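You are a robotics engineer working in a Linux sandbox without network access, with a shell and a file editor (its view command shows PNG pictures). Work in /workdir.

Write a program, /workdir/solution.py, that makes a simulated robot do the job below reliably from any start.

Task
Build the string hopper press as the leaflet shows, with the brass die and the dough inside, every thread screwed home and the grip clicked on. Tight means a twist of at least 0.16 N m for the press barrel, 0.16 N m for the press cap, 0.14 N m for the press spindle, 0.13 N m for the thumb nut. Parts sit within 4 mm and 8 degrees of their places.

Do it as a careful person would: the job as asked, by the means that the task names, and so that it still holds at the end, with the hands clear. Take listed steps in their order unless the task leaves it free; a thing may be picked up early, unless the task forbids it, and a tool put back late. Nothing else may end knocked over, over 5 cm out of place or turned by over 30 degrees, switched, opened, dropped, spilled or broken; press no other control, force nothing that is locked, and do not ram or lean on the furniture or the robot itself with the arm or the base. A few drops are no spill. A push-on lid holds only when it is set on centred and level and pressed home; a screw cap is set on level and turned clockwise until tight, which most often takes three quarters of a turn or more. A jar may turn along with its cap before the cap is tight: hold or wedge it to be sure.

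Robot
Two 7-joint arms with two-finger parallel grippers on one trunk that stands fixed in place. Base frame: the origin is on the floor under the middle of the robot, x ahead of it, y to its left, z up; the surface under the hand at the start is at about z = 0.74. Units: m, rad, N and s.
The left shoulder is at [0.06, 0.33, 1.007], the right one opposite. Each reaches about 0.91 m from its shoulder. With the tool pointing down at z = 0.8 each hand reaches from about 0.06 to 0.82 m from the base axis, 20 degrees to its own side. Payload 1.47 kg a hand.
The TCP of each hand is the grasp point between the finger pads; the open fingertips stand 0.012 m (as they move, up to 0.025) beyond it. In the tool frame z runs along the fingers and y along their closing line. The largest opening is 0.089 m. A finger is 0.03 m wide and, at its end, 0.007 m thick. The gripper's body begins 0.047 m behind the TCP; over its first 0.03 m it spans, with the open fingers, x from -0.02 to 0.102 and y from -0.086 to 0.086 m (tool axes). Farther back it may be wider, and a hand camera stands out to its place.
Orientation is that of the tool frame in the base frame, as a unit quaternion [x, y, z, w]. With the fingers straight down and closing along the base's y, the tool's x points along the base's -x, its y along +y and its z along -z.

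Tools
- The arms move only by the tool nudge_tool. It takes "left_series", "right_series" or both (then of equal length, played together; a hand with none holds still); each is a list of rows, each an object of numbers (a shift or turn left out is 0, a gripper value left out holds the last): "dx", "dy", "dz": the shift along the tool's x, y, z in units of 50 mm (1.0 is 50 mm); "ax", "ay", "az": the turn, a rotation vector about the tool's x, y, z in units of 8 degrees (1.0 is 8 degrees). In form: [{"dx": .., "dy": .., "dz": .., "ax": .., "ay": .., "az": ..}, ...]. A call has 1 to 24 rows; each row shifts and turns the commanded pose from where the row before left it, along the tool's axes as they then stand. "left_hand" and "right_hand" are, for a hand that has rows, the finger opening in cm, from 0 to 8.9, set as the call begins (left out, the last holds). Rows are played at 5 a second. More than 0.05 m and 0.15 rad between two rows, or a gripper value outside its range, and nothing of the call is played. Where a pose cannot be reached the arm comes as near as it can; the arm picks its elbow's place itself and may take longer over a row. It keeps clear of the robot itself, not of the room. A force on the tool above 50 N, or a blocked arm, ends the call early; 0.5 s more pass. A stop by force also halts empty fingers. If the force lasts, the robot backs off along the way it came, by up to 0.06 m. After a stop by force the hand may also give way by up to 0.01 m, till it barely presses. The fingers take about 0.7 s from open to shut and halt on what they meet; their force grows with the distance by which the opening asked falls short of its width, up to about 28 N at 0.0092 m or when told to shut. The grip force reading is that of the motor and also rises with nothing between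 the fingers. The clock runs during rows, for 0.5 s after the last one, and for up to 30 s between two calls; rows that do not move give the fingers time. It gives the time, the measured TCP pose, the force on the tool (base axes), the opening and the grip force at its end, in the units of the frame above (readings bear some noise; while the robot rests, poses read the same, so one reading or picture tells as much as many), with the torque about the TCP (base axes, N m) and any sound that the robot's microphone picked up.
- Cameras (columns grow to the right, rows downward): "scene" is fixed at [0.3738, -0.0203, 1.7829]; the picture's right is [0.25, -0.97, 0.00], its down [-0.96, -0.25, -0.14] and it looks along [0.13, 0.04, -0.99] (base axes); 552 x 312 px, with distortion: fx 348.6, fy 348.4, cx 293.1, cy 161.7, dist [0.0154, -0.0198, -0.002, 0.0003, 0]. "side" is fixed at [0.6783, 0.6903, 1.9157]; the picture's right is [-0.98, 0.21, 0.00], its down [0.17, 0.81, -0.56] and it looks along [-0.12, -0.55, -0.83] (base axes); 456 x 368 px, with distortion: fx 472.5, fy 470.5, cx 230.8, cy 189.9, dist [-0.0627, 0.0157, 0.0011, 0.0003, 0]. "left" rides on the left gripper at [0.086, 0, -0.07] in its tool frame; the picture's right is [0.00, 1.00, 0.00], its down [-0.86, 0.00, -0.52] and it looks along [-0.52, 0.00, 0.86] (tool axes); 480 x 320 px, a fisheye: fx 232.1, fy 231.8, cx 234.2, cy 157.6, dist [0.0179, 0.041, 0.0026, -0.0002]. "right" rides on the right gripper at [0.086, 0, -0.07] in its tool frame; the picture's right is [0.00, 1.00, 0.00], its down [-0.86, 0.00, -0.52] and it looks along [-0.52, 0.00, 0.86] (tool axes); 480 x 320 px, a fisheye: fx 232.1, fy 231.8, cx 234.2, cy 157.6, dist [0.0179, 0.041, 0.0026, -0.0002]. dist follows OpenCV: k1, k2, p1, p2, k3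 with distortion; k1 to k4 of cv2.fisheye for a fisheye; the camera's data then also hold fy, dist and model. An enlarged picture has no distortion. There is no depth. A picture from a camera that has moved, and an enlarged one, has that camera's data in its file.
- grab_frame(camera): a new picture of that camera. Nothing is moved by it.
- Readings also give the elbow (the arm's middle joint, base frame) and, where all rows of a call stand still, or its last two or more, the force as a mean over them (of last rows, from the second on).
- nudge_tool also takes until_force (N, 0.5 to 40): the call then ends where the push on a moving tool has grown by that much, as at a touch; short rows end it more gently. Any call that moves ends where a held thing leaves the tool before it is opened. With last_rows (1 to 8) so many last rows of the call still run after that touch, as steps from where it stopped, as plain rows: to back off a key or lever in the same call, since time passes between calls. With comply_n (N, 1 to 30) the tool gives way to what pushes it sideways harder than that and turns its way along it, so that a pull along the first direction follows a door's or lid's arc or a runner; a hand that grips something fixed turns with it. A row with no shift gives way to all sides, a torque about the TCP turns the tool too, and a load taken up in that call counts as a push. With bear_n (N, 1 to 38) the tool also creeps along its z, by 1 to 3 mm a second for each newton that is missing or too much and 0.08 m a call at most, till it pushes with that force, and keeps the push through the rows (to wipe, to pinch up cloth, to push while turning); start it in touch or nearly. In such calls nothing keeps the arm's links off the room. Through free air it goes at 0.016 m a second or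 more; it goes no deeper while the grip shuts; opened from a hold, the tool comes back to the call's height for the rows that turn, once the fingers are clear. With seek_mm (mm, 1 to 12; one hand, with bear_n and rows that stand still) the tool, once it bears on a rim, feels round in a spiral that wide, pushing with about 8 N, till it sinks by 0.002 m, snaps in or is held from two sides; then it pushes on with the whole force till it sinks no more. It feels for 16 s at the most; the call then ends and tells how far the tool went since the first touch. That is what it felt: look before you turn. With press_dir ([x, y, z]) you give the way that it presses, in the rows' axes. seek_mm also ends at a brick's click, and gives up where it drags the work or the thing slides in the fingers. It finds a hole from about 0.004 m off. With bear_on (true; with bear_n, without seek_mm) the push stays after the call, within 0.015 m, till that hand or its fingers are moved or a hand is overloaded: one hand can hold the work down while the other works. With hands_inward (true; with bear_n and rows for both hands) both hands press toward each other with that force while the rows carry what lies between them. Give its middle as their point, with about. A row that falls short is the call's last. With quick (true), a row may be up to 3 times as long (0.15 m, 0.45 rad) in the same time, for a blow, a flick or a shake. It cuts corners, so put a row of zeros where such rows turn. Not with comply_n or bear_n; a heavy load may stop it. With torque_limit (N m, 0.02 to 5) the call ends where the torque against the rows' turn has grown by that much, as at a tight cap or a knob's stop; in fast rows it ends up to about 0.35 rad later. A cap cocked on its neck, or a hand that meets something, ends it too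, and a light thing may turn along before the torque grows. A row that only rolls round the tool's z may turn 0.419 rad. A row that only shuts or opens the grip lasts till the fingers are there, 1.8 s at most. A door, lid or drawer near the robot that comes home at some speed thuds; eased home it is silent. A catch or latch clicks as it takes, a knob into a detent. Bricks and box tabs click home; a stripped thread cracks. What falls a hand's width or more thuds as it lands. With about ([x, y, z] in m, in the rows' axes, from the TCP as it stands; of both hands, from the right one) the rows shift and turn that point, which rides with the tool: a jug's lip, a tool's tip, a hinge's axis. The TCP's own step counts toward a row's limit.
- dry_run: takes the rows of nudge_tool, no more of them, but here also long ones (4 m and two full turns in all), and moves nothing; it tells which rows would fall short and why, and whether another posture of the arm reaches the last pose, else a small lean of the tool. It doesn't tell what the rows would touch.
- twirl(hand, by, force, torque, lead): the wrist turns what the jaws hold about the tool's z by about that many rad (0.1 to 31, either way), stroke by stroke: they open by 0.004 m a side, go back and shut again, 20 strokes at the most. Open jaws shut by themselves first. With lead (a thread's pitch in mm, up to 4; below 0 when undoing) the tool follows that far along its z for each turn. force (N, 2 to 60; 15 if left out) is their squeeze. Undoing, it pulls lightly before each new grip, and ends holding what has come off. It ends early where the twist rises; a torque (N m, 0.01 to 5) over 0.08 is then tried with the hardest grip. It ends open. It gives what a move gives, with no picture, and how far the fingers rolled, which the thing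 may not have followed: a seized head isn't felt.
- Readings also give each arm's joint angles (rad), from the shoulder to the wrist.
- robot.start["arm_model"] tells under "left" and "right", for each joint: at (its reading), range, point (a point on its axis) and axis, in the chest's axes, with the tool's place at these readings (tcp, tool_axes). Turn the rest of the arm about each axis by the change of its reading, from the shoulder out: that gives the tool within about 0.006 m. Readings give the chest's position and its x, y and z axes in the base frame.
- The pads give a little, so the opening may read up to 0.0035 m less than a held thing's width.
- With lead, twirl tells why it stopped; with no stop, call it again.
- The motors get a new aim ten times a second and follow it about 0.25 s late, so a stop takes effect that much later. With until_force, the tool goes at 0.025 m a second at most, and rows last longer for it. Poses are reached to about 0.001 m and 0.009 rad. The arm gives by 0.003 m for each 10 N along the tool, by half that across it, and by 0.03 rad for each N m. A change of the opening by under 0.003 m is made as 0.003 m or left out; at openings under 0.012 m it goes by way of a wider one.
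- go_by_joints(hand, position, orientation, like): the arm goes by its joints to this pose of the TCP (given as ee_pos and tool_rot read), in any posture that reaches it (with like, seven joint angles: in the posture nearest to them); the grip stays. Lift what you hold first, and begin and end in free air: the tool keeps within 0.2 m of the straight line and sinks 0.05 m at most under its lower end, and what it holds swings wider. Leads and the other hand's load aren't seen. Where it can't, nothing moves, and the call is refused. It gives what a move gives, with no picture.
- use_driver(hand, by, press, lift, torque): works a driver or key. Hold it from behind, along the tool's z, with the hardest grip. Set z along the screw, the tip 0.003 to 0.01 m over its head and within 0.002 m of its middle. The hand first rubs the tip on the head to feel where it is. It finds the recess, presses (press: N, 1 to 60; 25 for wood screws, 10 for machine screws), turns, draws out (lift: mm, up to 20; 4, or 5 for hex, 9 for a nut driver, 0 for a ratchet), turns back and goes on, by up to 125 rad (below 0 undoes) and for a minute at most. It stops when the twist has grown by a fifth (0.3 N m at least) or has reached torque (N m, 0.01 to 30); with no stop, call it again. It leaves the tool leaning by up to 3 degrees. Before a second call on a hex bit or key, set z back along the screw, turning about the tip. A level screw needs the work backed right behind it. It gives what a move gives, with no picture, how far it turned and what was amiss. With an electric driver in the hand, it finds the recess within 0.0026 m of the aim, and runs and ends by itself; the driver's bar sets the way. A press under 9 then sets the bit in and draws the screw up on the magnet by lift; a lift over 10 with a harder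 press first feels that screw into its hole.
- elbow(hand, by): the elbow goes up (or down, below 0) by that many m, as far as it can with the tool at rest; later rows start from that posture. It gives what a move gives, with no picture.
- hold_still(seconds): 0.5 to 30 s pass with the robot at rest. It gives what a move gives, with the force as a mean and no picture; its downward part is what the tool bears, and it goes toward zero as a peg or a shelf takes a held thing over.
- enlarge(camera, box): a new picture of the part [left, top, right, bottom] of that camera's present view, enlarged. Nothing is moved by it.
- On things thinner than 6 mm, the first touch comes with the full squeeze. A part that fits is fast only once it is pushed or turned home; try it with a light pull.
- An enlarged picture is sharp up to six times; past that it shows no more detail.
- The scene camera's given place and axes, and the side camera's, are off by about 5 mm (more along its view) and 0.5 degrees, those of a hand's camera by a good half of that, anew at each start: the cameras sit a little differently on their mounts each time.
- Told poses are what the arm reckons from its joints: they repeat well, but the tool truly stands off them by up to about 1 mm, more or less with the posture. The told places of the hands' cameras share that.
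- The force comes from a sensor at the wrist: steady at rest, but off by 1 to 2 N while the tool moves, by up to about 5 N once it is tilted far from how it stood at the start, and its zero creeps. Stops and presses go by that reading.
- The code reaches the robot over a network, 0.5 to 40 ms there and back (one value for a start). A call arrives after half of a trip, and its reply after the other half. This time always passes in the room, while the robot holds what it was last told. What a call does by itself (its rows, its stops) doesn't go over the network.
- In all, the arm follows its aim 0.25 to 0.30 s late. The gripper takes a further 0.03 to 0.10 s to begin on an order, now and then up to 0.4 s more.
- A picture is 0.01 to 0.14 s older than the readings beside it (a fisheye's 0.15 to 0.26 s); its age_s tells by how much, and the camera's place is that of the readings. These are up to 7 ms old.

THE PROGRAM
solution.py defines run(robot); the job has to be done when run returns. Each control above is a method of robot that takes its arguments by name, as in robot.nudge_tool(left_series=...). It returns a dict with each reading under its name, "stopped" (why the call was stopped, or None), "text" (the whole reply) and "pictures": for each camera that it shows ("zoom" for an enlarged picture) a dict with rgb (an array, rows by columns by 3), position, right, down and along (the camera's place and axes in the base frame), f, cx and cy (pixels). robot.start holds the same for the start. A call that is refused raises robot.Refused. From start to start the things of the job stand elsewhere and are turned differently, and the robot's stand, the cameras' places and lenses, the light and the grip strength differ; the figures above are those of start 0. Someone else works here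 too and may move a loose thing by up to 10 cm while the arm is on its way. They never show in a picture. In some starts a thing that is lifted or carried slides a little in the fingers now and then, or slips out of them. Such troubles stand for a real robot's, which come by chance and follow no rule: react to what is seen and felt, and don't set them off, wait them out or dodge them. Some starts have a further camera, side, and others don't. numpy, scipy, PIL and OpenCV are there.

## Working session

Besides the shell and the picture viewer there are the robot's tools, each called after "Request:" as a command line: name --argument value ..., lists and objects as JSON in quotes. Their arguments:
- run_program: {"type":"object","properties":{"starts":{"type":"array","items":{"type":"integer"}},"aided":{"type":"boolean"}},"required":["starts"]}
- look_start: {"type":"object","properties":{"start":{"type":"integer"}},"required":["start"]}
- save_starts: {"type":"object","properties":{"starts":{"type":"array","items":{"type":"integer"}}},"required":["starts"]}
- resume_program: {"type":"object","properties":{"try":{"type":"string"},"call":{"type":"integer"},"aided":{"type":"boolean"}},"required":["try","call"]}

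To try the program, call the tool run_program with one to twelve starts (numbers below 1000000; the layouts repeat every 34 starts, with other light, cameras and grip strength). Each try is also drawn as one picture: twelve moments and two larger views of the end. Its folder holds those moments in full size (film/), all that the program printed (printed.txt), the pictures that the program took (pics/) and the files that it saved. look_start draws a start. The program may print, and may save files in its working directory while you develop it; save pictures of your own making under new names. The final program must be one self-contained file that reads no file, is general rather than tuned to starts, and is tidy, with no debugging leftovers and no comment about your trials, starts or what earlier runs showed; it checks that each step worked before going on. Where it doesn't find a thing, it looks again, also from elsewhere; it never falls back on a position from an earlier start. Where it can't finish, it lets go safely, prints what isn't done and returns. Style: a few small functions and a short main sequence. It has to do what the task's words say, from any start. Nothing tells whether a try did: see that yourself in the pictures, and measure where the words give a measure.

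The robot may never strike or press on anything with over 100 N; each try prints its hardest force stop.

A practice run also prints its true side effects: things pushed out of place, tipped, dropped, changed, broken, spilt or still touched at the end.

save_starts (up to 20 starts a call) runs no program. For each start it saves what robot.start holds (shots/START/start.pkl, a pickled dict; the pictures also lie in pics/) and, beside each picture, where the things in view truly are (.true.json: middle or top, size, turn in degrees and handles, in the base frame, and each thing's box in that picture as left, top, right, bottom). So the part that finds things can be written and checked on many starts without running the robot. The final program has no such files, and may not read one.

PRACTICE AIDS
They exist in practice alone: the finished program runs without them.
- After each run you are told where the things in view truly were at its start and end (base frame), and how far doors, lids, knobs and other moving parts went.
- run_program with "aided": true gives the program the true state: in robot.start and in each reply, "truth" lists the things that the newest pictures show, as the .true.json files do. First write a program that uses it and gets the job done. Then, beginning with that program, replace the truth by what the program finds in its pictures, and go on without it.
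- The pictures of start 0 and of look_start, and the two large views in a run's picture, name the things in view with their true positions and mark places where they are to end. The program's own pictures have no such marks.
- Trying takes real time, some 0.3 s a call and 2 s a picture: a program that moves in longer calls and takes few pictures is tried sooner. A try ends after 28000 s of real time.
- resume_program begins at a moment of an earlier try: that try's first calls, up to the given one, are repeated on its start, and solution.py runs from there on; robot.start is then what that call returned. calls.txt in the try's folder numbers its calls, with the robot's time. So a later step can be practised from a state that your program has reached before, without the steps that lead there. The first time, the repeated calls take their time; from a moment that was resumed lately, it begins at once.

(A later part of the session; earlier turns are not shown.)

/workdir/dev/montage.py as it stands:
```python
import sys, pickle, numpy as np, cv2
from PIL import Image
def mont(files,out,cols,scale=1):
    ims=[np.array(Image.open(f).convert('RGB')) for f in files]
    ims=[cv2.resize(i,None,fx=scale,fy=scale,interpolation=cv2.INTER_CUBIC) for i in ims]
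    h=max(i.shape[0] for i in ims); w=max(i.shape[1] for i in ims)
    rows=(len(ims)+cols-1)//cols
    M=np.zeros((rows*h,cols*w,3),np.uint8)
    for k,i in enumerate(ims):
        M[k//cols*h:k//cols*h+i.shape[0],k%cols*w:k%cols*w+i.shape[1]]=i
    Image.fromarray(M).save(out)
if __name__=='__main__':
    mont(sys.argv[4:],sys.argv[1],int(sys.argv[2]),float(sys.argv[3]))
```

```bash
cd /workdir; cat src/50_job.py
```

```text
# ---------------------------------------------------------------- looking

SURVEYS = ([(0.67, 0.28), (0.67, -0.28), (0.67, 0)], [(0.76, -0.13), (0.76, 0.13)],
           [(0.42, 0.3), (0.42, 0), (0.42, -0.3)], [(0.62, -0.55), (0.62, 0.55)])
SURE = {"brass": 0.55, "pale": 0.36, "red": 0.42, "iron": 0.6}


def overviews(cell, spots):
    """Pictures from high above these places on the table."""
    points = [np.array([*spot, BOARD_TOP]) for spot in spots]
    offsets = np.array([[0, 0, 0.45], [-0.08, 0, 0.44], [-0.16, 0, 0.42]])
    return [cell.arms_for(point - MM * Y)[0].look_from(point, 0.27, offsets, np.array([0, 2, 4])) for point in points]


def calibrate(arm):
    """Learns how the hand's camera sits, from pictures of the stand with the wrist turned five ways."""
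    neck, views = apply(arm.cell.places[STAND], 0.092 * Z), []
    out = unit((neck - arm.shoulder) * (X + Y))
    for roll, height, back, least in ((-110, 0.06, 0, 0), (0, 0.06, 0, 0), (110, 0.06, 0, 0),
                                      (0, 0.15, 0.05, 0), (0, 0.08, 0, 25)):
        leans = least + np.arange(0, 48, 12)
        axes = turn(np.cross(out, Z) * leans[:, None] * DEG) @ frame(-Z, turn(Z * roll * DEG) @ out)
        arm.go(pose(neck + height * Z - back * out, axes), leans / 10)
        arm.stay(opening=WIDE)
        views.append(arm.look(neck, 0.05))
    arm.lens.correction = np.eye(4)
    score, where = fit(STAND, arm.cell.places[STAND], views, 0.012, (20, 1, 0.05, 0.01), calibrate=True)
    if score < SURE["iron"]:
        raise Trouble("the stand is not where it was")
    move_press(arm.cell, where)


def move_press(cell, stand):
    shift = stand[:3, 3] - cell.places[STAND][:3, 3]
    cell.places.update({thing: shifted(where, shift) for thing, where in cell.places.items() if cell.on_press(thing)})


def find_loose_things(cell, views):
    """Finds all that is not yet on the press, from further viewpoints as long as something is missing."""
    loose = [thing for thing in (*PARTS, STAR_DIE) if not cell.on_press(thing)]
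    for thing in loose:
        cell.places.pop(thing, None)
    for spots in SURVEYS:
        missing = [thing for thing in loose if thing not in cell.places]
        if missing:
            views = views if spots is SURVEYS[0] else overviews(cell, spots)
            cell.places.update(recognise(missing, views, cell.places, cell.refuted))


def set_up(cell):
    """Finds everything, and has both cameras calibrated."""
    cell.places = {TABLE: pose(TABLE_TOP * Z)}
    views = overviews(cell, SURVEYS[0])
    cell.places[STAND] = cell.places[LEGS] = find_stand(views)
    cell.places.update(find_furniture(views))
    for arm in cell.arms[::-1]:
        calibrate(arm)
    cell.places[BOARD] = cell.places[SOCKET] = fit(BOARD, cell.places[BOARD], views, 0.01, (30, 0.01, 0.01, 10))[1]
    find_loose_things(cell, views)


def survey(cell):
    """Finds the press and the loose things anew."""
    views = overviews(cell, SURVEYS[0])
    stand = find_stand(views)
    if norm((stand - cell.places[STAND])[:2, 3]) > 5 * MM:
        move_press(cell, stand)
    find_loose_things(cell, views)


def close_views(arm, thing):
    """Two pictures of the thing from near by, each aslant to its axis."""
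    where = arm.cell.places[thing]
    middle, skin = apply(where, thing.middle), apply(where, thing.skin)
    upper = skin[np.argsort(-skin[:, 2])[:len(skin) // 3:3]]
    offsets = np.vstack([0.23 * (heading(np.arange(12) * 30 * DEG) * np.sin(tilt) + Z * np.cos(tilt))
                         for tilt in np.array([25, 38, 50]) * DEG])
    slant = np.arccos(np.abs(unit(offsets) @ where[:3, 2]))
    costs = (np.abs(slant - 38 * DEG) / (25 * DEG) + 0.4 * arm.cell.chance.random(len(offsets))
             + 6 * hidden(upper, middle + offsets, arm.cell.all_but(thing)))
    one = arm.look_from(middle, thing.radius + 0.02, offsets, costs)
    costs += np.maximum(55 * DEG - angle_between(offsets, one.eye - middle), 0) / (8 * DEG)
    return [one, arm.look_from(middle, thing.radius + 0.02, offsets, costs)]


def inspect(arm, thing):
    """Measures the thing's pose from near by, and that of its loose neighbours."""
    cell, views = arm.cell, close_views(arm, thing)
    where, on_press = cell.places[thing], cell.on_press(thing)
    if on_press and thing is not STAND:
        found = candidates(thing, views, cell.places, 0, [] if thing in cell.mounted else [where])
        for height, angle in itertools.product({thing.seat, thing.home}, range(-36, 37, 18) if thing.folds else [0]):
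            upright = pose(seat(cell, thing, height)[:3, 3], frame(Z, turn(Z * angle * DEG) @ where[:3, 0]))
            score, upright = fit(thing, upright, views, 3.5 * MM, (1.5, 2, 0.3, 10))
            found.append((score + 0.12, thing, upright))
    else:
        found = candidates(thing, views, cell.places, 0 if on_press else 5, [where])
    score, _, where = max(found, key=first)
    if score < SURE[thing.stuff]:
        if thing not in cell.mounted:
            cell.refuted.append((thing, apply(cell.places.pop(thing), thing.middle)))
        raise Trouble(f"the {thing.name} is not where it was")
    if thing is DOUGH and where[:3, 2] @ (unit(arm.shoulder - where[:3, 3]) * (X + Y) / 2 + Z) < 0:
        where = flipped(thing, where)
    cell.places[thing] = where
    for other in (*PARTS, STAR_DIE):
        at = cell.places.get(other)
        if at is not None and other not in (thing, *cell.mounted) and norm((at - where)[:3, 3]) < 0.1 and not on_press:
            score, at = fit(other, at, views, 5 * MM, (3, 1, 3, 3))
            if score > SURE[other.stuff] + 0.15:
                cell.places[other] = at


def is_at(cell, part, height, within):
    """Whether the part was seen upright on the press at that height, within so many mm."""
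    where = cell.places[part]
    off = where[:3, 3] - seat(cell, part, height)[:3, 3]
    tilt = angle_between(where[:3, 2], Z) / DEG
    return norm(off[:2]) < 3.5 * MM and abs(off[2]) < within * MM and tilt < (13 if part.radius < 0.02 or part is CRANK else 7)


def measure_load(arm):
    """Finds how the part sits in the fingers."""
    part, held = arm.load.part, arm.held
    views = [arm.look(apply(held, part.middle), part.radius + 0.012)]
    score, where = fit(part, held, views, 4 * MM, (2, 2, 5, 5))
    if score < SURE[part.stuff] + 0.15:
        slid = [shifted(turned(end, arm.tool[:3, 1] * angle * DEG, apply(held, part.middle)), -drop * MM * Z)
                for end in (held, flipped(part, held))[:1 + (part in (NUT, GRIP))]
                for angle in (-24, -12, 0, 12, 24) for drop in (0, 6)]
        better, there = max((fit(part, guess, views, 5 * MM, (3, 3, 5, 5)) for guess in slid), key=first)
        score, where = (better, there) if better > score + 0.08 else (score, where)
    if score < SURE[part.stuff] - 0.15:
        raise Trouble(f"the {part.name} is not in the fingers as it was")
    arm.load = arm.load._replace(grip=inverse(where) @ arm.tool)


def measure_press(arm, part):
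    """Measures, from where the hand is, the part onto which this one goes."""
    cell, below = arm.cell, part.onto
    view = arm.look(seat(cell, part, part.sunk)[:3, 3], 0.045)
    score, where = fit(below, cell.places[below], [view], 4 * MM, (3, 0.3, 0.01, 1))
    if score < SURE[below.stuff] - 0.15:
        raise Trouble(f"the {below.name} is not where it was")
    cell.places[below] = where


# ---------------------------------------------------------------- handling

def come_to(arm, tool):
    """Travels to a pose that has been planned as free."""
    arm.other.park()
    joints, awkward = arm.solve(tool[None])
    if np.isinf(awkward[0]):
        raise Trouble(f"out of the {arm.name} arm's reach")
    arm.travel(joints[0])


def approach(arm, hold):
    """Brings the open fingers round the part, after a last look at it."""
    part, places = hold.part, arm.cell.places
    arm.stay(opening=hold.opening)
    come_to(arm, backed(places[part] @ hold.grip, STANDOFF))
    arm.stay()
    view = arm.look(apply(places[part], part.middle), part.radius + 0.012)
    score, places[part] = fit(part, places[part], [view], 3 * MM, (2, 0.3, 0.5, 1))
    if score < SURE[part.stuff] - 0.15:
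        raise Trouble(f"the {part.name} is not where it was")
    goal = places[part] @ hold.grip
    arm.line(backed(goal, STANDOFF - 0.01))
    if arm.line(goal, step=0.005, until_force=5) and norm((arm.tool - goal)[:3, 3]) > 2.5 * MM:
        raise Trouble(f"the fingers met something beside the {part.name}")


def grasp(arm, hold):
    """Takes hold of the part; the dough gently."""
    approach(arm, hold)
    soft = hold.part is DOUGH
    if arm.stay(2, opening=hold.width - 4.6 * MM if soft else 0):
        arm.stay(2, opening=hold.width - 4.6 * MM if soft else 0)
    if arm.read("grip_force") < 1 if soft else not -4.5 * MM < arm.opening - hold.width < 2.5 * MM:
        arm.stay(opening=hold.opening)
        raise Trouble(f"the fingers missed the {hold.part.name}")
    arm.load = hold._replace(grip=inverse(arm.cell.places.pop(hold.part)) @ arm.tool)


def back_off(arm):
    """Draws the empty hand back. If the fingers catch on something, it tries them narrower and wider."""
    goal, opening = backed(arm.tool, STANDOFF), arm.opening
    for change in (0, -0.008, 0.01):
        if change:
            arm.stay(2, opening=np.clip(opening + change, 0, WIDE))
        if not arm.line(goal, step=0.005, until_force=7):
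            return
    raise Trouble(f"the {arm.name} hand is caught")


def release(arm):
    """Lets go of the load and backs off."""
    hold, arm.cell.places[arm.load.part] = arm.load, arm.held
    arm.load = None
    arm.stay(2, opening=hold.opening)
    back_off(arm)


def pick(cell, part):
    """Lifts the part with the arm that can do so best, and gives that arm."""
    ways = []
    for arm in cell.arms_for(cell.places[part][:3, 3]):
        arm.other.park()
        cost, hold = plan_hold(arm, part)
        if hold and cost < 8 and part is not STAND and plan_seat(arm, hold) is None:
            cost += 8
        ways.append((cost + len(ways), arm, hold))
        if cost < 6.5:
            break
    _, arm, hold = min(ways, key=first)
    if hold is None:
        raise Trouble(f"no way to take hold of the {part.name}")
    grasp(arm, hold)
    if part is not STAND:
        arm.line(shifted(arm.tool, LIFT * Z), step=0.012)
    return arm


def set_down(arm):
    """Puts the load on a free spot, turned as far toward upright as the wrist allows."""
    goal = plan_rest(arm) @ arm.load.grip
    come_to(arm, shifted(goal, LIFT * Z))
    arm.line(shifted(goal, 0.012 * Z), step=0.012)
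    arm.line(shifted(goal, -2 * MM * Z), step=0.004, until_force=3.5)
    release(arm)


def lower(arm, goal):
    """Lowers the load into its place, feeling round for it if it meets the rim. Tells whether it sank."""
    part = arm.load.part
    for attempt in range(3):
        height = arm.held[2, 3] - goal[2, 3]
        arm.line(shifted(arm.tool, -(height + (part.sunk == part.seat) * 2 * MM) * Z), step=0.004, until_force=3.5)
        off = (arm.held - goal)[:3, 3]
        if off[2] < 2.6 * MM or norm(off[:2]) > 5 * MM or part is DOUGH or attempt == 2:
            break
        arm.stay(3, bear_n=8, seek_mm=4, press_dir=(-Z @ arm.tool[:3, :3]).tolist())
    return off[2] < 2.6 * MM and norm(off[:2]) < 5 * MM


def hover(arm, goal):
    """Carries the load to near its place on the press, such that the camera sees both."""
    part, grip = arm.load[:2]
    entry = shifted(goal, (part.entry - part.sunk) * MM * Z)
    steps = np.arange(-0.075, 0.08, 0.025)
    shifts = np.array(list(itertools.product(steps, steps, (0.03, 0.06))))
    tools = shifted(entry @ grip, shifts)
    rim = apply(inverse(tools), entry[:3, 3] + circle(part.bands[0].radius * MM + 0.004, -0.005, 0.01))
    in_hand = {hand_shape(round(arm.opening / MM))[0]: np.eye(4), part: inverse(grip)}
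    astray = angle_between(rim.mean(axis=1) - arm.camera[:3, 3], arm.camera[:3, 2]) / (25 * DEG)
    arm.go(tools, 5 * hidden(rim, arm.camera[:3, 3], in_hand, 3 * MM) + astray**4 + norm(shifts) / 0.05)
    arm.stay()


def set_on(arm, goal):
    """Sets the load on the press, near the goal. Beside the press, both are measured from the one camera."""
    cell, part = arm.cell, arm.load.part
    rise = (part.entry - part.sunk) * MM
    for twist in (0, 4, -4, 0):
        hover(arm, goal)
        measure_load(arm)
        if angle_between(arm.held[:3, 2], Z) > 30 * DEG:
            raise Trouble(f"the {part.name} has turned in the fingers")
        measure_press(arm, part)
        poses = seats(cell, part)[0]
        goal = poses[(poses[:, :3, 0] @ arm.held[:3, 0]).argmax()]
        goal = pose(goal[:3, 3], goal[:3, :3] @ turn(Z * twist * DEG) if part is CRANK else frame(Z, arm.held[:3, 0]))
        for height in (rise + 0.025, rise + 6 * MM, rise + 4 * MM):
            arm.line(shifted(goal @ arm.load.grip, height * Z), step=0.012)
        if lower(arm, goal):
            release(arm)
            cell.places[part] = shifted(goal, (part.seat - part.sunk) * MM * Z)
            return
        arm.line(shifted(arm.tool, (rise + 0.02) * Z), step=0.012)
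    raise Trouble(f"the {part.name} does not go on")


def bring_near(cell):
    """Slides the stand, which is too heavy to lift, as far as it takes to work on it from above."""
    stand = cell.places[STAND][:3, 3]
    shifts = np.array(list(itertools.product(np.arange(-0.15, 0.05, 0.005), np.arange(-0.15, 0.15, 0.005), [0])))
    beyond = np.max([norm((stand + shifts - arm.shoulder) * (X + Y)) - reach
                     for arm, reach in zip(cell.arms, (0.67, 0.635))], axis=0)
    paths = stand + shifts[:, None] * np.linspace(0, 1, 16)[:, None] + 5 * MM * Z
    room = distance_to(cell.all_but(TABLE, BOARD, STAND, LEGS), paths, 0.1)
    overhang = BOARD.distance(apply(inverse(cell.places[BOARD]), stand + shifts)[:, None] * (X + Y) + circle(0.065, 0, 0.03))
    free = (room.min(axis=1) >= min(0.088, room[0, 0] - MM)) & (overhang.max(axis=1) < MM)
    shift = shifts[np.argmin(np.where(free, 8 * np.maximum(beyond, 0), 9) + norm(shifts))]
    if norm(shift) > 0.02 and cell.mounted == [STAND, LEGS]:
        arm = pick(cell, STAND)
        try:
            arm.line(shifted(arm.tool, shift), step=0.008)
        finally:
            cell.places[LEGS] = pose([*arm.held[:2, 3], stand[2]])
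            release(arm)
            cell.places[STAND] = cell.places[LEGS]
        inspect(arm, STAND)
        cell.places[LEGS] = cell.places[STAND]


def from_above(cell, part, grip, width):
    """The arm and the hold, turned about the part's axis, with which the part is best reached from above."""
    grips, opening = spins(24) @ grip, min(width + 0.012, WIDE)
    for arm in sorted(cell.arms, key=lambda arm: norm(arm.tool[:3, 3] - cell.places[part][:3, 3])):
        arm.other.park()
        tools = cell.places[part] @ grips
        cost, k = choose(arm, tools, np.abs(arm.solve(tools)[0][:, 6]) / 2, width, opening, cell.all_but(part))
        if np.isfinite(cost):
            return arm, Hold(part, grips[k], width, opening)
    raise Trouble(f"the {part.name} is out of reach")


def screw(cell, part):
    """Turns the part till it is tight. Gives the arm that did so."""
    band = part.bands[0]
    height = max(band.low + 1.5, band.high - 22) * MM + fingertip(2 * band.radius * MM)
    arm, hold = from_above(cell, part, pose(height * Z, frame(-Z, X)), 2 * band.radius * MM)
    approach(arm, hold)
    start = arm.tool
    for _ in range(4):
        text = cell.call("twirl", hand=arm.name, by=20, force=20, torque=part.twist, lead=part.pitch)["text"]
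        if "stopped" in text:
            break
    cell.places[part] = shifted(cell.places[part], (arm.tool - start)[2, 3] * Z)
    back_off(arm)
    if "rose to the torque" not in text:
        raise Trouble(f"the {part.name} does not get tight")
    return arm


def click(cell, part):
    """Presses the part down with shut fingers till it is heard to snap. Gives the arm that did so."""
    arm, hold = from_above(cell, part, pose((part.hull[:, 2].max() + 0.008 + fingertip(0)) * Z, frame(-Z, X)), 0)
    above = cell.places[part] @ hold.grip
    arm.stay(opening=0)
    come_to(arm, backed(above, STANDOFF))
    arm.line(above, step=0.012)
    for force in (14, 24, 36):
        if "snap" not in cell.heard:
            arm.line(shifted(above, -0.03 * Z), step=0.002, until_force=force)
            arm.line(above, step=0.005)
    arm.line(backed(above, STANDOFF), step=0.015)
    if "snap" not in cell.heard:
        raise Trouble(f"the {part.name} does not click")
    return arm


# ---------------------------------------------------------------- the job

def place(cell, part):
    """Gets the part from wherever it lies to its seat on the press."""
    if part not in cell.places:
        cell.places[part] = seat(cell, part, part.seat)
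    arm = cell.arms_for(cell.places[part][:3, 3])[0]
    for _ in range(6):
        inspect(arm, part)
        if is_at(cell, part, (part.seat + part.home) / 2, 3 + (part.seat - part.home) / 2):
            return
        arm = pick(cell, part)
        goal = plan_seat(arm, arm.load)
        if goal is None:
            set_down(arm)
        else:
            set_on(arm, goal)
    raise Trouble(f"the {part.name} does not stay in place")


def mount(cell, part):
    """Does one step of the leaflet and checks it."""
    bring_near(cell)
    if part is GRIP:
        inspect(cell.arms[1], CRANK)
    place(cell, part)
    if part.pitch or part is GRIP:
        cell.places[part] = pose(cell.places[part][:3, 3], frame(Z, cell.places[part][:3, 0]))
        inspect((screw if part.pitch else click)(cell, part), part)
        if not is_at(cell, part, part.home, 2.5):
            raise Trouble(f"the {part.name} is not home")
    if part is not CRANK:
        cell.places[part] = pose(cell.places[part][:3, 3], frame(Z, cell.places[part][:3, 0]))
    cell.mounted.append(part)


def clear_hands(cell):
    """Sets down what the hands hold and parks them."""
    for arm in cell.arms:
        if np.abs(arm.joints - PARKED).max() > 0.3:
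            if arm.load and arm.opening > arm.load.width - 6 * MM and arm.read("grip_force") > 0.5:
                arm.line(shifted(arm.tool, 0.03 * Z), step=0.012)
                set_down(arm)
            elif arm.tool[2, 3] < 1.05:
                arm.load = None
                back_off(arm)
            arm.load = None
            arm.park()


def persist(cell, step, *arguments):
    """Does a step; after a mishap, clears the hands, looks round and does it again."""
    for attempt in range(6):
        try:
            if attempt:
                clear_hands(cell)
                if step is not set_up:
                    survey(cell)
            return step(cell, *arguments)
        except (Trouble, cell.robot.Refused) as trouble:
            print(f"Trouble: {trouble}")
    raise Trouble("too many mishaps")


def run(robot):
    cell = Cell(robot)
    try:
        persist(cell, set_up)
        for part in PARTS:
            persist(cell, mount, part)
    except Trouble:
        print("Not done:", ", ".join(part.name for part in PARTS if part not in cell.mounted))
    persist(cell, clear_hands)
```

```bash
cd /workdir; cat dev/hook.py dev/off.py dev/rec.py dev/ed.py dev/t_survey.py dev/t_plan.py; ls runs; nproc; free -g
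```

```text
# ---- dev hooks
import pickle, time, traceback, os
np.set_printoptions(precision=1, suppress=True, linewidth=200)
_CELL=[None]; _REC=[]; _LOG=open('log.txt','w')
def log(*a):
    print(f"[{_CELL[0].reading['t']:.0f}s #{_CELL[0].n}]",*a,file=_LOG,flush=True)
_print=print
def print(*a,**k):
    if 'file' not in k and _CELL[0]: log('PRINT',*a,[round(x.opening*1000,1) for x in _CELL[0].arms]); a=(f"[{_CELL[0].reading['t']:.0f}s #{_CELL[0].n}]",*a)
    _print(*a,**k)
_ci=Cell.__init__
def _init(s,r): s.n=0; s.truth={}; _CELL[0]=s; _ci(s,r)
Cell.__init__=_init
_cc=Cell.call
def _call(s,c,**a):
    s.n+=1
    try: r=_cc(s,c,**a)
    except s.robot.Refused as e: log('refused',c,str(e)[:150]); raise
    for t in r.get('truth',[]): s.truth[t['name']]=t
    if r.get('stopped'): log('  stop',c,r['stopped'][:110])
    x=[l for l in r['text'].splitlines() if 'heard' in l or (c=='twirl' and ('rolled' in l or 'stopped' in l))]
    if x: log('  ',x)
    if c=='enlarge': s.last=r['pictures']['zoom']['rgb']
    return r
Cell.call=_call
_look=Arm.look; _RGB={}
def _l(s,*a):
    v=_look(s,*a); _RGB[id(v.colours)]=(s.cell.last,s.cell.n,v.colours); return v
Arm.look=_l
def _d(w): return f"{w[:3,3]*1000} tilt {angle_between(w[:3,2],Z)/DEG:.1f} yaw {np.arctan2(w[1,0],w[0,0])/DEG:.0f}"
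_TN={'brass die':'brass die','barrel':'press barrel','dough':'rice dough roll','piston':'press piston','cap':'press cap','spindle':'press spindle','crank':'press crank','thumb nut':'thumb nut','grip':'crank grip','stand':'press stand'}
def _err(thing,w):
    t=_CELL[0].truth.get(_TN.get(thing.name))
    if not t or 'centre' not in t: return ''
    return f"ERR {(apply(w,thing.middle)-np.array(t['centre']))*1000}"
_fs=fit
def _keep(tag,thing,guess,where,score,views):
    _REC.append(dict(tag=tag,n=_CELL[0].n,thing=thing.name,guess=guess,where=where,score=score,truth=_CELL[0].truth.get(_TN.get(thing.name)),
      places={t.name:w for t,w in views[0].places.items()},
      views=[dict(jpg=cv2.imencode('.png',_RGB[id(v.colours)][0])[1],corr=v.lens.correction,board=v.lens.board_colour,told=v.told,focus=v.focus,centre=v.centre,tool=v.hand[1],opening=round(2000*v.hand[0].solids[0].high[1]*-1)) for v in views]))
_fit=fit; _depth=[0]
def fit(thing,where,views,*a,**k):
    s,w=_fit(thing,where,views,*a,**k); who=traceback.extract_stack(limit=2)[0].name
    if who in ('approach','measure_load','measure_press','calibrate'):
        log(f'  fit {who} {thing.name} {s:.2f} moved',(apply(w,thing.middle)-apply(where,thing.middle))*1000,'turned',where[:3,:3]@turn_between(where,w)/DEG,_err(thing,w)); _keep(who,thing,where,w,s,views)
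    if who=='inspect' and thing in _CELL[0].places and _CELL[0].on_press(thing): _UP.append((s,thing,w,views,where))
    return s,w
_UP=[]
_cand=candidates
def candidates(thing,views,places,count,expected=()):
    c=_cand(thing,views,places,count,expected)
    if len(expected):
        b=max(c,key=first); log('  seen',thing.name,[round(float(x[0]),2) for x in c],_d(b[2]),'moved',(apply(b[2],thing.middle)-apply(expected[0],thing.middle))*1000,_err(thing,b[2])); _keep('inspect',thing,expected[0],b[2],b[0],views)
    elif c:
        b=max(c,key=first); _SUR.append(f'{thing.name[-5:]} {b[0]:.2f} {_err(thing,b[2])[4:]}')
        if thing is not STAR_DIE and _CELL[0].truth and norm(np.array(_CELL[0].truth.get(_TN[thing.name],{}).get('centre',[0,0,0]))-apply(b[2],thing.middle))>0.015: _keep('survey',thing,b[2],b[2],b[0],views)
    return c
_SUR=[]
def _sur(r,*a):
    s='; '.join(_SUR)+' FOUND '+str([t.name for t in r]); _SUR.clear(); return s
def _wrap(name,show=None):
    f=globals()[name]
    def g(*a,**k):
        t=time.process_time(); 
        if not show: log(name,*[x.name for x in a if hasattr(x,'name')])
        r=f(*a,**k)
        if show: log(name,*[x.name for x in a if hasattr(x,'name')],show(r,*a),f'cpu {time.process_time()-t:.0f}')
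        return r
    globals()[name]=g
def _h(r,arm,part):
    if r[1] is None: return 'none'
    g=r[1].grip; t=arm.cell.places[part]@g
    return f"cost {r[0]:.1f} w {r[1].width*1000:.0f}/{r[1].opening*1000:.0f} lean {angle_between(t[:3,2],-Z)/DEG:.0f} slant {angle_between(g[:3,2],-Z)/DEG:.0f} tip {apply(g,fingertip(r[1].width)*Z)*1000}"
for n in ('mount','set_down','set_on','screw','click','survey','clear_hands'): _wrap(n)
_wrap('plan_hold',_h); _wrap('plan_rest',lambda r,a:_d(r)); _wrap('plan_seat',lambda r,a,h:None if r is None else _d(r))
_wrap('lower',lambda r,a,g:f"{r} off {(a.held-g)[:3,3]*1000} force {a.read('contact_force')}")
_wrap('grasp',lambda r,a,h:f"w {a.opening*1000:.1f} f {a.read('grip_force')}")
_wrap('recognise',_sur)
_insp=inspect
def inspect(arm,thing):
    _UP.clear()
    try: _insp(arm,thing)
    finally:
        if _UP: s,t,w,v,g=max(_UP,key=first); log('  upright',t.name,f'{s:.2f}',_d(w),_err(t,w)); _keep('upright',t,g,w,s,v) if thing in _CELL[0].mounted else None
_run=run
def run(robot):
    try: _run(robot)
    finally:
        pickle.dump(_REC,open('rec.pkl','wb')); log('end','MB',__import__('resource').getrusage(0).ru_maxrss//1000,[t.name for t in _CELL[0].mounted][2:])
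import json,glob,sys,time,pickle
from PIL import Image
for f in sorted(glob.glob('/workdir/src/[0-9]*.py')): exec(compile(open(f).read(),f,'exec'))
sys.path.insert(0,'/workdir/dev'); from truth import truth
np.set_printoptions(precision=4,suppress=True,linewidth=200)
class FakeRobot:
    class Refused(Exception): pass
    def __init__(s,n): s.start=pickle.load(open(f'/workdir/shots/{n}/start.pkl','rb'))
def grid(ims,cols,out='/workdir/dev/m.png'):
    h=max(i.shape[0] for i in ims); w=max(i.shape[1] for i in ims); rows=(len(ims)+cols-1)//cols
    M=np.zeros((rows*h,cols*w,3),np.uint8)
    for k,i in enumerate(ims): M[k//cols*h:k//cols*h+i.shape[0],k%cols*w:k%cols*w+i.shape[1]]=i
    Image.fromarray(M).save(out)

NAMES={'brass die':DIE,'press barrel':BARREL,'rice dough roll':DOUGH,'press piston':PISTON,'press cap':CAP,'press spindle':SPINDLE,'press crank':CRANK,'thumb nut':NUT,'crank grip':GRIP,'steel star die':STAR_DIE}
RUNS=sorted(glob.glob('/workdir/runs/02[34]_start*'))
def load(r):
    d=pickle.load(open(r+'/data.pkl','rb')); lenses={'left':Lens(),'right':Lens()}; V=[]; PL={}
    for s in d['shots']:
        v=View(colours(s['rgb']),lenses[s['arm']],s['camera'],s['focus'],s['centre'],(hand_shape(round(s['opening']/MM))[0],s['tool']),PL)
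        v.tag,v.arm,v.rgb=s['tag'],s['arm'],s['rgb']; V.append(v)
    T=d['truth']; S=np.array([*T['press stand']['centre'][:2],BOARD_TOP])
    for v in V[:2]:
        p=v.at_height(np.stack(np.meshgrid(np.arange(480),np.arange(480)),-1),BOARD_TOP)
        ring=(abs(norm(p-S)-0.125)<0.02)&(v.silhouette(*v.hand)==0)
        v.lens.board_colour=np.median(v.colours[ring],axis=0)
    return V,T,S,lenses
def overlay(v,items,zoom=1,crop=None):
    im=cv2.resize(v.rgb,None,fx=zoom,fy=zoom,interpolation=cv2.INTER_CUBIC)
    for thing,where in items:
        p,*_=thing.edges(apply(inverse(where),v.eye),thing.radius/22); w=apply(where,p); w=w[v.shows(w,{**v.blockers,thing:where})] if len(w) else w
        for x,y in (v.project(w)+0.5)*zoom-0.5: cv2.circle(im,(int(x*16),int(y*16)),12,(0,255,255),-1,cv2.LINE_AA,4)
    if crop:
        thing,where=items[0]; c=apply(where,thing.middle); px=v.project(c)*zoom; h=thing.radius*v.scale(c)*zoom*1.15
        im=cv2.resize(cv2.getRectSubPix(im,(int(2*h),int(2*h)),tuple(map(float,px))),(crop,crop),interpolation=cv2.INTER_AREA)
    return im
def fitted(r,name):
    ALL=pickle.load(open('/workdir/dev/fits.pkl','rb')); V,T,S,lenses=load([x for x in RUNS if x.endswith(r)][0]); w,C=ALL[r,name]
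    for a in C: lenses[a].correction=C[a]
    return w,[v for v in V if v.tag==name]

def prepared(r):
    V,T,S,lenses=load(r); P=V[0].places; P[STAND]=P[LEGS]=find_stand(V[:3]); P.update(find_furniture(V[:3]))
    for arm in lenses: _,P[STAND]=fit(STAND,P[STAND],[v for v in V if v.tag=='calib' and v.arm==arm],12*MM,(20,1,0.05,0.01),True)
    P[BOARD]=P[SOCKET]=fit(BOARD,P[BOARD],V[:3],0.01,(30,.01,.01,10))[1]
    return V,T,P,lenses

BYNAME={t.name:t for t in (*PARTS,STAND,LEGS,STAR_DIE,TABLE,BOARD,SOCKET,LEAFLET)}
def records(run):
    R=pickle.load(open(glob.glob(f'/workdir/runs/*{run}/rec.pkl')[-1],'rb'))
    for r in R:
        P={BYNAME[n]:w for n,w in r['places'].items() if n in BYNAME}; r['thing']=BYNAME[r['thing']]; V=[]
        for s in r['views']:
            rgb=cv2.imdecode(s['jpg'],1); v=View(colours(rgb),Lens(s['corr'],s['board']),s['told'],s['focus'],s['centre'],(hand_shape(s['opening'])[0],s['tool']),P); v.rgb=rgb; V.append(v)
        r['views']=V; r['places']=P
    return R
# usage: rec.py [full] RUN:n,n,name RUN:...   -> dev/m.png
import sys; sys.path.insert(0,'/workdir/dev')
from off import *
ims=[]; full='full' in sys.argv
for arg in [a for a in sys.argv[1:] if ':' in a]:
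    run,keys=arg.split(':'); keys=keys.split(','); seen=set()
    for r in records(run):
        if (str(r['n']) in keys or r['thing'].name in keys) and (r['n'],r['thing']) not in seen:
            seen.add((r['n'],r['thing']))
            for v in r['views']:
                im=overlay(v,[(r['thing'],r['where'])],2,crop=250) if not full else cv2.resize(overlay(v,[(r['thing'],r['where'])],2),(320,320),interpolation=cv2.INTER_AREA)
                cv2.putText(im,f"{run[-2:]} {r['n']} {r['tag'][:9]} {r['score']:.2f}",(3,14),0,0.5,(255,255,255),1); ims.append(im)
grid(ims[:16 if full else 20],min(len(ims),4 if full else 5))
def edit(p,*pairs):
    import glob; p=glob.glob(f'/workdir/src/{p}*')[0] if p.isdigit() else p
    s=open(p).read()
    for a,b in pairs:
        assert s.count(a)==1,(p,a,s.count(a)); s=s.replace(a,b)
    open(p,'w').write(s)
def between(p,a,b,new):
    import glob; p=glob.glob(f'/workdir/src/{p}*')[0] if p.isdigit() else p
    s=open(p).read(); i=s.index(a); j=s.index(b,i) if b else len(s); open(p,'w').write(s[:i]+new+s[j:])
import sys; sys.path.insert(0,'/workdir/dev')
from off import *
for r in RUNS[int(sys.argv[1])::2]:
    V,T,P,lenses=prepared(r); t=time.time()
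    F=recognise([*PARTS,STAR_DIE],V[:3],P); out=[]
    for n,part in NAMES.items():
        if part not in F: out.append(part.name[-5:]+' NONE'); continue
        w=F[part]; e=norm(apply(w,part.middle)-T[n]['centre'])*1000; dt=angle_between(w[:3,2],Z)/DEG-T[n]['tilt']
        out.append(f"{part.name[-5:]} {fit(part,w,V[:3],MM,(1,1,1,1))[0]:.1f}"+(f" e{e:.0f}" if e>4.5 else '')+(f" t{dt:+.0f}" if abs(dt)>12 else ''))
    print(r[-2:],' | '.join(out),f'{time.time()-t:.0f}s',flush=True)
import sys; sys.path.insert(0,'/workdir/dev')
from off import *
np.set_printoptions(precision=0)
import resource
ALL=pickle.load(open('dev/fits.pkl','rb'))
for r in [x for x in RUNS if x[-2:] in sys.argv[1:]]:
    V,T,P,lenses=prepared(r); cell=Cell(FakeRobot(int(r[-2:])%34)); cell.places=P
    for a in cell.arms:
        cell.reading[a.name+'_joint angles']=PARKED; t=a.forward(PARKED[None])[0][0]; cell.reading[a.name+'_ee_pos']=t[:3,3]; cell.reading[a.name+'_tool_rot']=Rotation.from_matrix(t[:3,:3]).as_quat()
    for part in PARTS: P[part]=ALL[r[-2:],part.name][0]
    P[STAR_DIE]=pose([*T['steel star die']['centre'][:2],BOARD_TOP])
    print('--',r[-2:],[ (k.name,k.solids[0].low*1000,k.solids[0].high*1000) for k in P if k.name=='napkin'])
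    for part in (STAND,*PARTS):
        arm=cell.arms_for(P[part][:3,3])[0]; t=time.time()
        if part is DOUGH and P[part][:3, 2] @ (unit(arm.shoulder - P[part][:3, 3]) * (X + Y) / 2 + Z) < 0: P[part]=flipped(part,P[part])
        cost,h=plan_hold(arm,part); s=f"{part.name[-5:]:6}{arm.name[0]} t{angle_between(P[part][:3,2],Z)/DEG:.0f} "
        if h:
            g=h.grip; w=P[part]@g
            s+=f"cost {cost:.1f} w {h.width*1000:.0f}/{h.opening*1000:.0f} lean {angle_between(w[:3,2],-Z)/DEG:.0f} slant {angle_between(g[:3,2],-Z)/DEG:.0f} tip {apply(g,fingertip(h.width)*Z)*1000} {time.time()-t:.0f}s"
            if part is not STAND:
                P.pop(part); arm.load=h; t=time.time(); q=plan_seat(arm,h)
                s+=' seat' if q is not None else f' REST {angle_between(plan_rest(arm)[:3,2],Z)/DEG:.0f}'; arm.load=None
        print(s,flush=True)
        if part is STAND: P[STAND]=P[LEGS]=pose([min(P[STAND][0,3],max(0.6,P[BOARD][0,3]-0.085)),P[STAND][1,3]/2-0.01,0.75])
        else: P[part]=seats(cell,part)[0][2 if part is CRANK else 0]@pose((part.home-part.sunk)*MM*Z)
print(resource.getrusage(0).ru_maxrss//1000,'MB')
003_start1
004_start0
005_start0
006_start0
007_start24
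008_start0
008_start16
008_start29
008_start7
009_start24
010_start24
011_start24
012_start24
013_start24
014_start24
015_start24
016_start24
017_start24
018_start24
019_start24
020_start24
021_start24
022_start41
022_start50
022_start55
022_start65
023_start41
024_start35
024_start39
024_start42
024_start44
024_start50
024_start51
024_start55
024_start56
024_start64
024_start65
025_start3
026_start0
026_start1
026_start2
026_start4
026_start5
026_start6
026_start7
026_start8
027_start0
027_start1
027_start16
027_start17
027_start22
027_start31
027_start5
2
               total        used        free      shared  buff/cache   available
Mem:               3           0           3           0           0           3
Swap:              0           0           0
```

```bash
cd /workdir; cut -c1-210 runs/027_start22/log.txt | head -150
```

```text
[32s #26]   fit calibrate stand 1.60 moved [ 2.1  0.9 -0.1] turned [ 0.  0. -0.] ERR [-0.6  0.6 -0.1]
[52s #42]   fit calibrate stand 1.53 moved [ 1.1 -1.5 -0.4] turned [ 0.  0. -0.] ERR [ 0.5 -0.9 -0.4]
[52s #42] recognise s die 0.61 [  51.8 -587.4    4.4]; arrel 0.91 [ 0.6 -0.3  0.3]; dough 0.65 [-116.6  -73.2   16.3]; iston 0.99 [ 0.3 -0.1  1.4]; cap 1.09 [0.6 0.7 1. ]; indle 0.83 [0.5 0.6 0.5]; crank 1.08 [
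[83s #50] recognise s die 0.77 [  58.2 -584.3    1. ] FOUND ['brass die'] cpu 1
[83s #50] mount brass die
[83s #50] plan_hold left stand cost 1.6 w 49/61 lean 0 slant 0 tip [ 0.  0. 81.] cpu 1
[88s #54]   fit approach stand 1.09 moved [ 0.2  0.1 -0.1] turned [ 0.  -0.1  0. ] ERR [ 0.7 -0.8 -0.5]
[93s #57] grasp left w 48.8 f 27.9 cpu 0
[104s #66]   seen stand [0.98] [581.2  46.3 749.5] tilt 0.0 yaw 0 moved [ 0.7  0.  -0.1] ERR [ 1.2 -0.7 -0.5]
[112s #73]   seen brass die [0.04, 0.23, 0.12, 0.12, 0.1, 0.19, 0.17, 0.21, 0.21, 0.2, 0.0, 0.08, 0.09] [ 645.3 -270.9  756.9] tilt 53.5 yaw 144 moved [ -8.5 -18.2   3. ] ERR [  50.7 -602.5    4. ]
[112s #73] PRINT Trouble: the brass die is not where it was [87.6, 88.8]
[112s #73] clear_hands
[120s #75] survey
[131s #85] recognise s die 0.56 [   7.3 -134.9    1.6]; arrel 0.91 [ 0.3 -0.3  0. ]; dough 0.70 [ 0.3  0.5 -1. ]; iston 1.03 [0.1 0.7 2.3]; cap 1.10 [ 0.3  0.4 -1.2]; indle 0.79 [ 0.6  0.5 -0.8]; crank 1.08 [0.
[159s #92] recognise s die 0.76 [  56.9 -584.3    2.1] FOUND ['brass die'] cpu 1
[159s #92] mount brass die
[169s #99]   seen brass die [0.08, 0.21, 0.19, 0.12, 0.11, -0.0, 0.15, 0.24, 0.26, 0.18, -0.02, 0.01, 0.02] [ 637.7 -263.1  759.8] tilt 50.4 yaw 137 moved [-13.4 -10.9   5.1] ERR [  43.5 -595.3    7.2]
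[169s #99] PRINT Trouble: the brass die is not where it was [87.6, 88.8]
[169s #99] clear_hands
[177s #101] survey
[190s #111] recognise s die 0.57 [   7.2 -134.7    1.7]; arrel 0.92 [ 0.1 -0.   0.3]; dough 0.72 [0.1 0.5 0.8]; iston 1.03 [-0.1  0.9  2.4]; cap 1.14 [ 0.3  0.4 -1.2]; indle 0.79 [ 0.6  0.5 -1.2]; crank 1.10 [ 
[219s #118] recognise s die 0.81 [  66.8 -144.2   12.3] FOUND ['brass die'] cpu 1
[219s #118] mount brass die
[227s #124]   seen brass die [0.49, 0.63, 0.43, 0.36, 0.34, 0.26, 0.48, 0.6, 0.59, 0.55, 0.36, 0.44, 0.59] [661.8 189.7 775.3] tilt 92.3 yaw -53 moved [-8.6 -6.3  5.8] ERR [  58.2 -150.5   18. ]
[227s #124] plan_hold left brass die none cpu 8
[240s #125] plan_hold right brass die none cpu 3
[240s #125] PRINT Trouble: no way to take hold of the brass die [87.6, 88.8]
[240s #125] clear_hands
[240s #125] survey
[253s #135] recognise s die 0.57 [   8.2 -134.1    3.5]; arrel 0.90 [ 0.5 -0.1  0.2]; dough 0.74 [ 0.2 -0.3  2.1]; iston 1.03 [0.4 1.  2.4]; cap 1.14 [ 0.5  0.4 -1. ]; indle 0.80 [ 0.7  0.5 -0.4]; crank 1.08 [0
[281s #142] recognise s die 0.78 [  56.6 -584.5    2.2] FOUND [] cpu 1
[293s #152] recognise s die 0.46 [   7.6 -133.7    1.7] FOUND [] cpu 1
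[302s #159] recognise s die 0.68 [  53. -591.    0.] FOUND [] cpu 1
[302s #159] mount brass die
[308s #165]   seen brass die [0.59, 0.5] [581.2  46.7 828.8] tilt 4.7 yaw 4 moved [ 0.   1.  -6.7] ERR [ -16.8 -288.7   78.8]
[308s #165]   upright brass die 0.69 [581.2  46.2 828.4] tilt 0.0 yaw -2 ERR [ -16.8 -289.8   78.4]
[308s #165] plan_hold left brass die none cpu 15
[326s #166] plan_hold right brass die none cpu 15
[326s #166] PRINT Trouble: no way to take hold of the brass die [87.6, 88.8]
[326s #166] clear_hands
[326s #166] survey
[351s #176] recognise s die 0.52 [   7.7 -134.6   -0.1]; arrel 0.91 [ 0.4 -0.1 -0.3]; dough 0.71 [0.1 0.2 0.9]; iston 1.03 [0.2 1.  1.6]; cap 1.11 [ 0.3  0.3 -1.2]; indle 0.80 [ 0.8  0.2 -0.9]; crank 1.07 [ 0.2
[379s #183] recognise s die 0.77 [  58.4 -584.9    5.2] FOUND ['brass die'] cpu 1
[379s #183] mount brass die
[388s #190]   seen brass die [0.36, 0.04, 0.31, 0.04, 0.15, -0.0, 0.34, 0.38, 0.42, 0.41, 0.33, 0.28, 0.23] [669.2 200.  766.2] tilt 50.0 yaw -33 moved [1.  2.7 1.4] ERR [  68.2 -140.4   13.7]
[388s #190] PRINT Trouble: the brass die is not where it was [87.6, 88.8]
[388s #190] clear_hands
[396s #192] survey
[405s #202] recognise s die 0.48 [   8.1 -134.5   -4.5]; arrel 0.91 [ 0.4 -0.1 -0.3]; dough 0.72 [-0.   0.4  1.5]; iston 1.03 [0.2 1.  1.9]; cap 1.12 [ 0.3  0.4 -1.3]; indle 0.79 [ 0.9  0.5 -1.2]; crank 1.09 [ 
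[432s #209] recognise s die 0.77 [  57.5 -585.     1.8] FOUND [] cpu 1
[444s #219] recognise s die 0.42 [   6.9 -135.1    1.1] FOUND [] cpu 1
[454s #226] recognise s die 0.68 [  53.2 -590.8   -0.2] FOUND [] cpu 1
[454s #226] mount brass die
[461s #232]   seen brass die [0.56, 0.33] [582.2  46.4 829.1] tilt 9.6 yaw -4 moved [ 1.9  0.8 -6.5] ERR [ -14.9 -288.9   79. ]
[461s #232]   upright brass die 0.70 [581.   46.2 828.4] tilt 0.0 yaw 2 ERR [ -17.  -289.8   78.4]
[461s #232] plan_hold left brass die none cpu 14
[478s #233] plan_hold right brass die none cpu 13
[478s #233] PRINT Trouble: no way to take hold of the brass die [87.6, 88.8]
[478s #233] PRINT Not done: brass die, barrel, dough, piston, cap, spindle, crank, thumb nut, grip [87.6, 88.8]
[478s #233] clear_hands
[478s #233] end MB 496 []
```

```bash
cd /workdir; ls runs/027_start22 runs/027_start22/pics | head -40; python3 dev/montage.py dev/m.png 3 0.9 $(ls runs/027_start22/pics/*zoom*.png | head -3) runs/027_start22/pics/000_scene.png runs/027_start22/pics/000_left.png runs/027_start22/pics/000_right.png
```

```text
runs/027_start22:
calls.txt
film
film.png
log.txt
pics
printed.txt
rec.pkl
solution.py

runs/027_start22/pics:
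000_left.json
000_left.png
000_right.json
000_right.png
000_scene.json
000_scene.png
000_side.json
000_side.png
005_zoom.json
005_zoom.png
010_zoom.json
010_zoom.png
013_zoom.json
013_zoom.png
017_zoom.json
017_zoom.png
020_zoom.json
020_zoom.png
024_zoom.json
024_zoom.png
027_zoom.json
027_zoom.png
031_zoom.json
031_zoom.png
036_zoom.json
036_zoom.png
039_zoom.json
039_zoom.png
043_zoom.json
```

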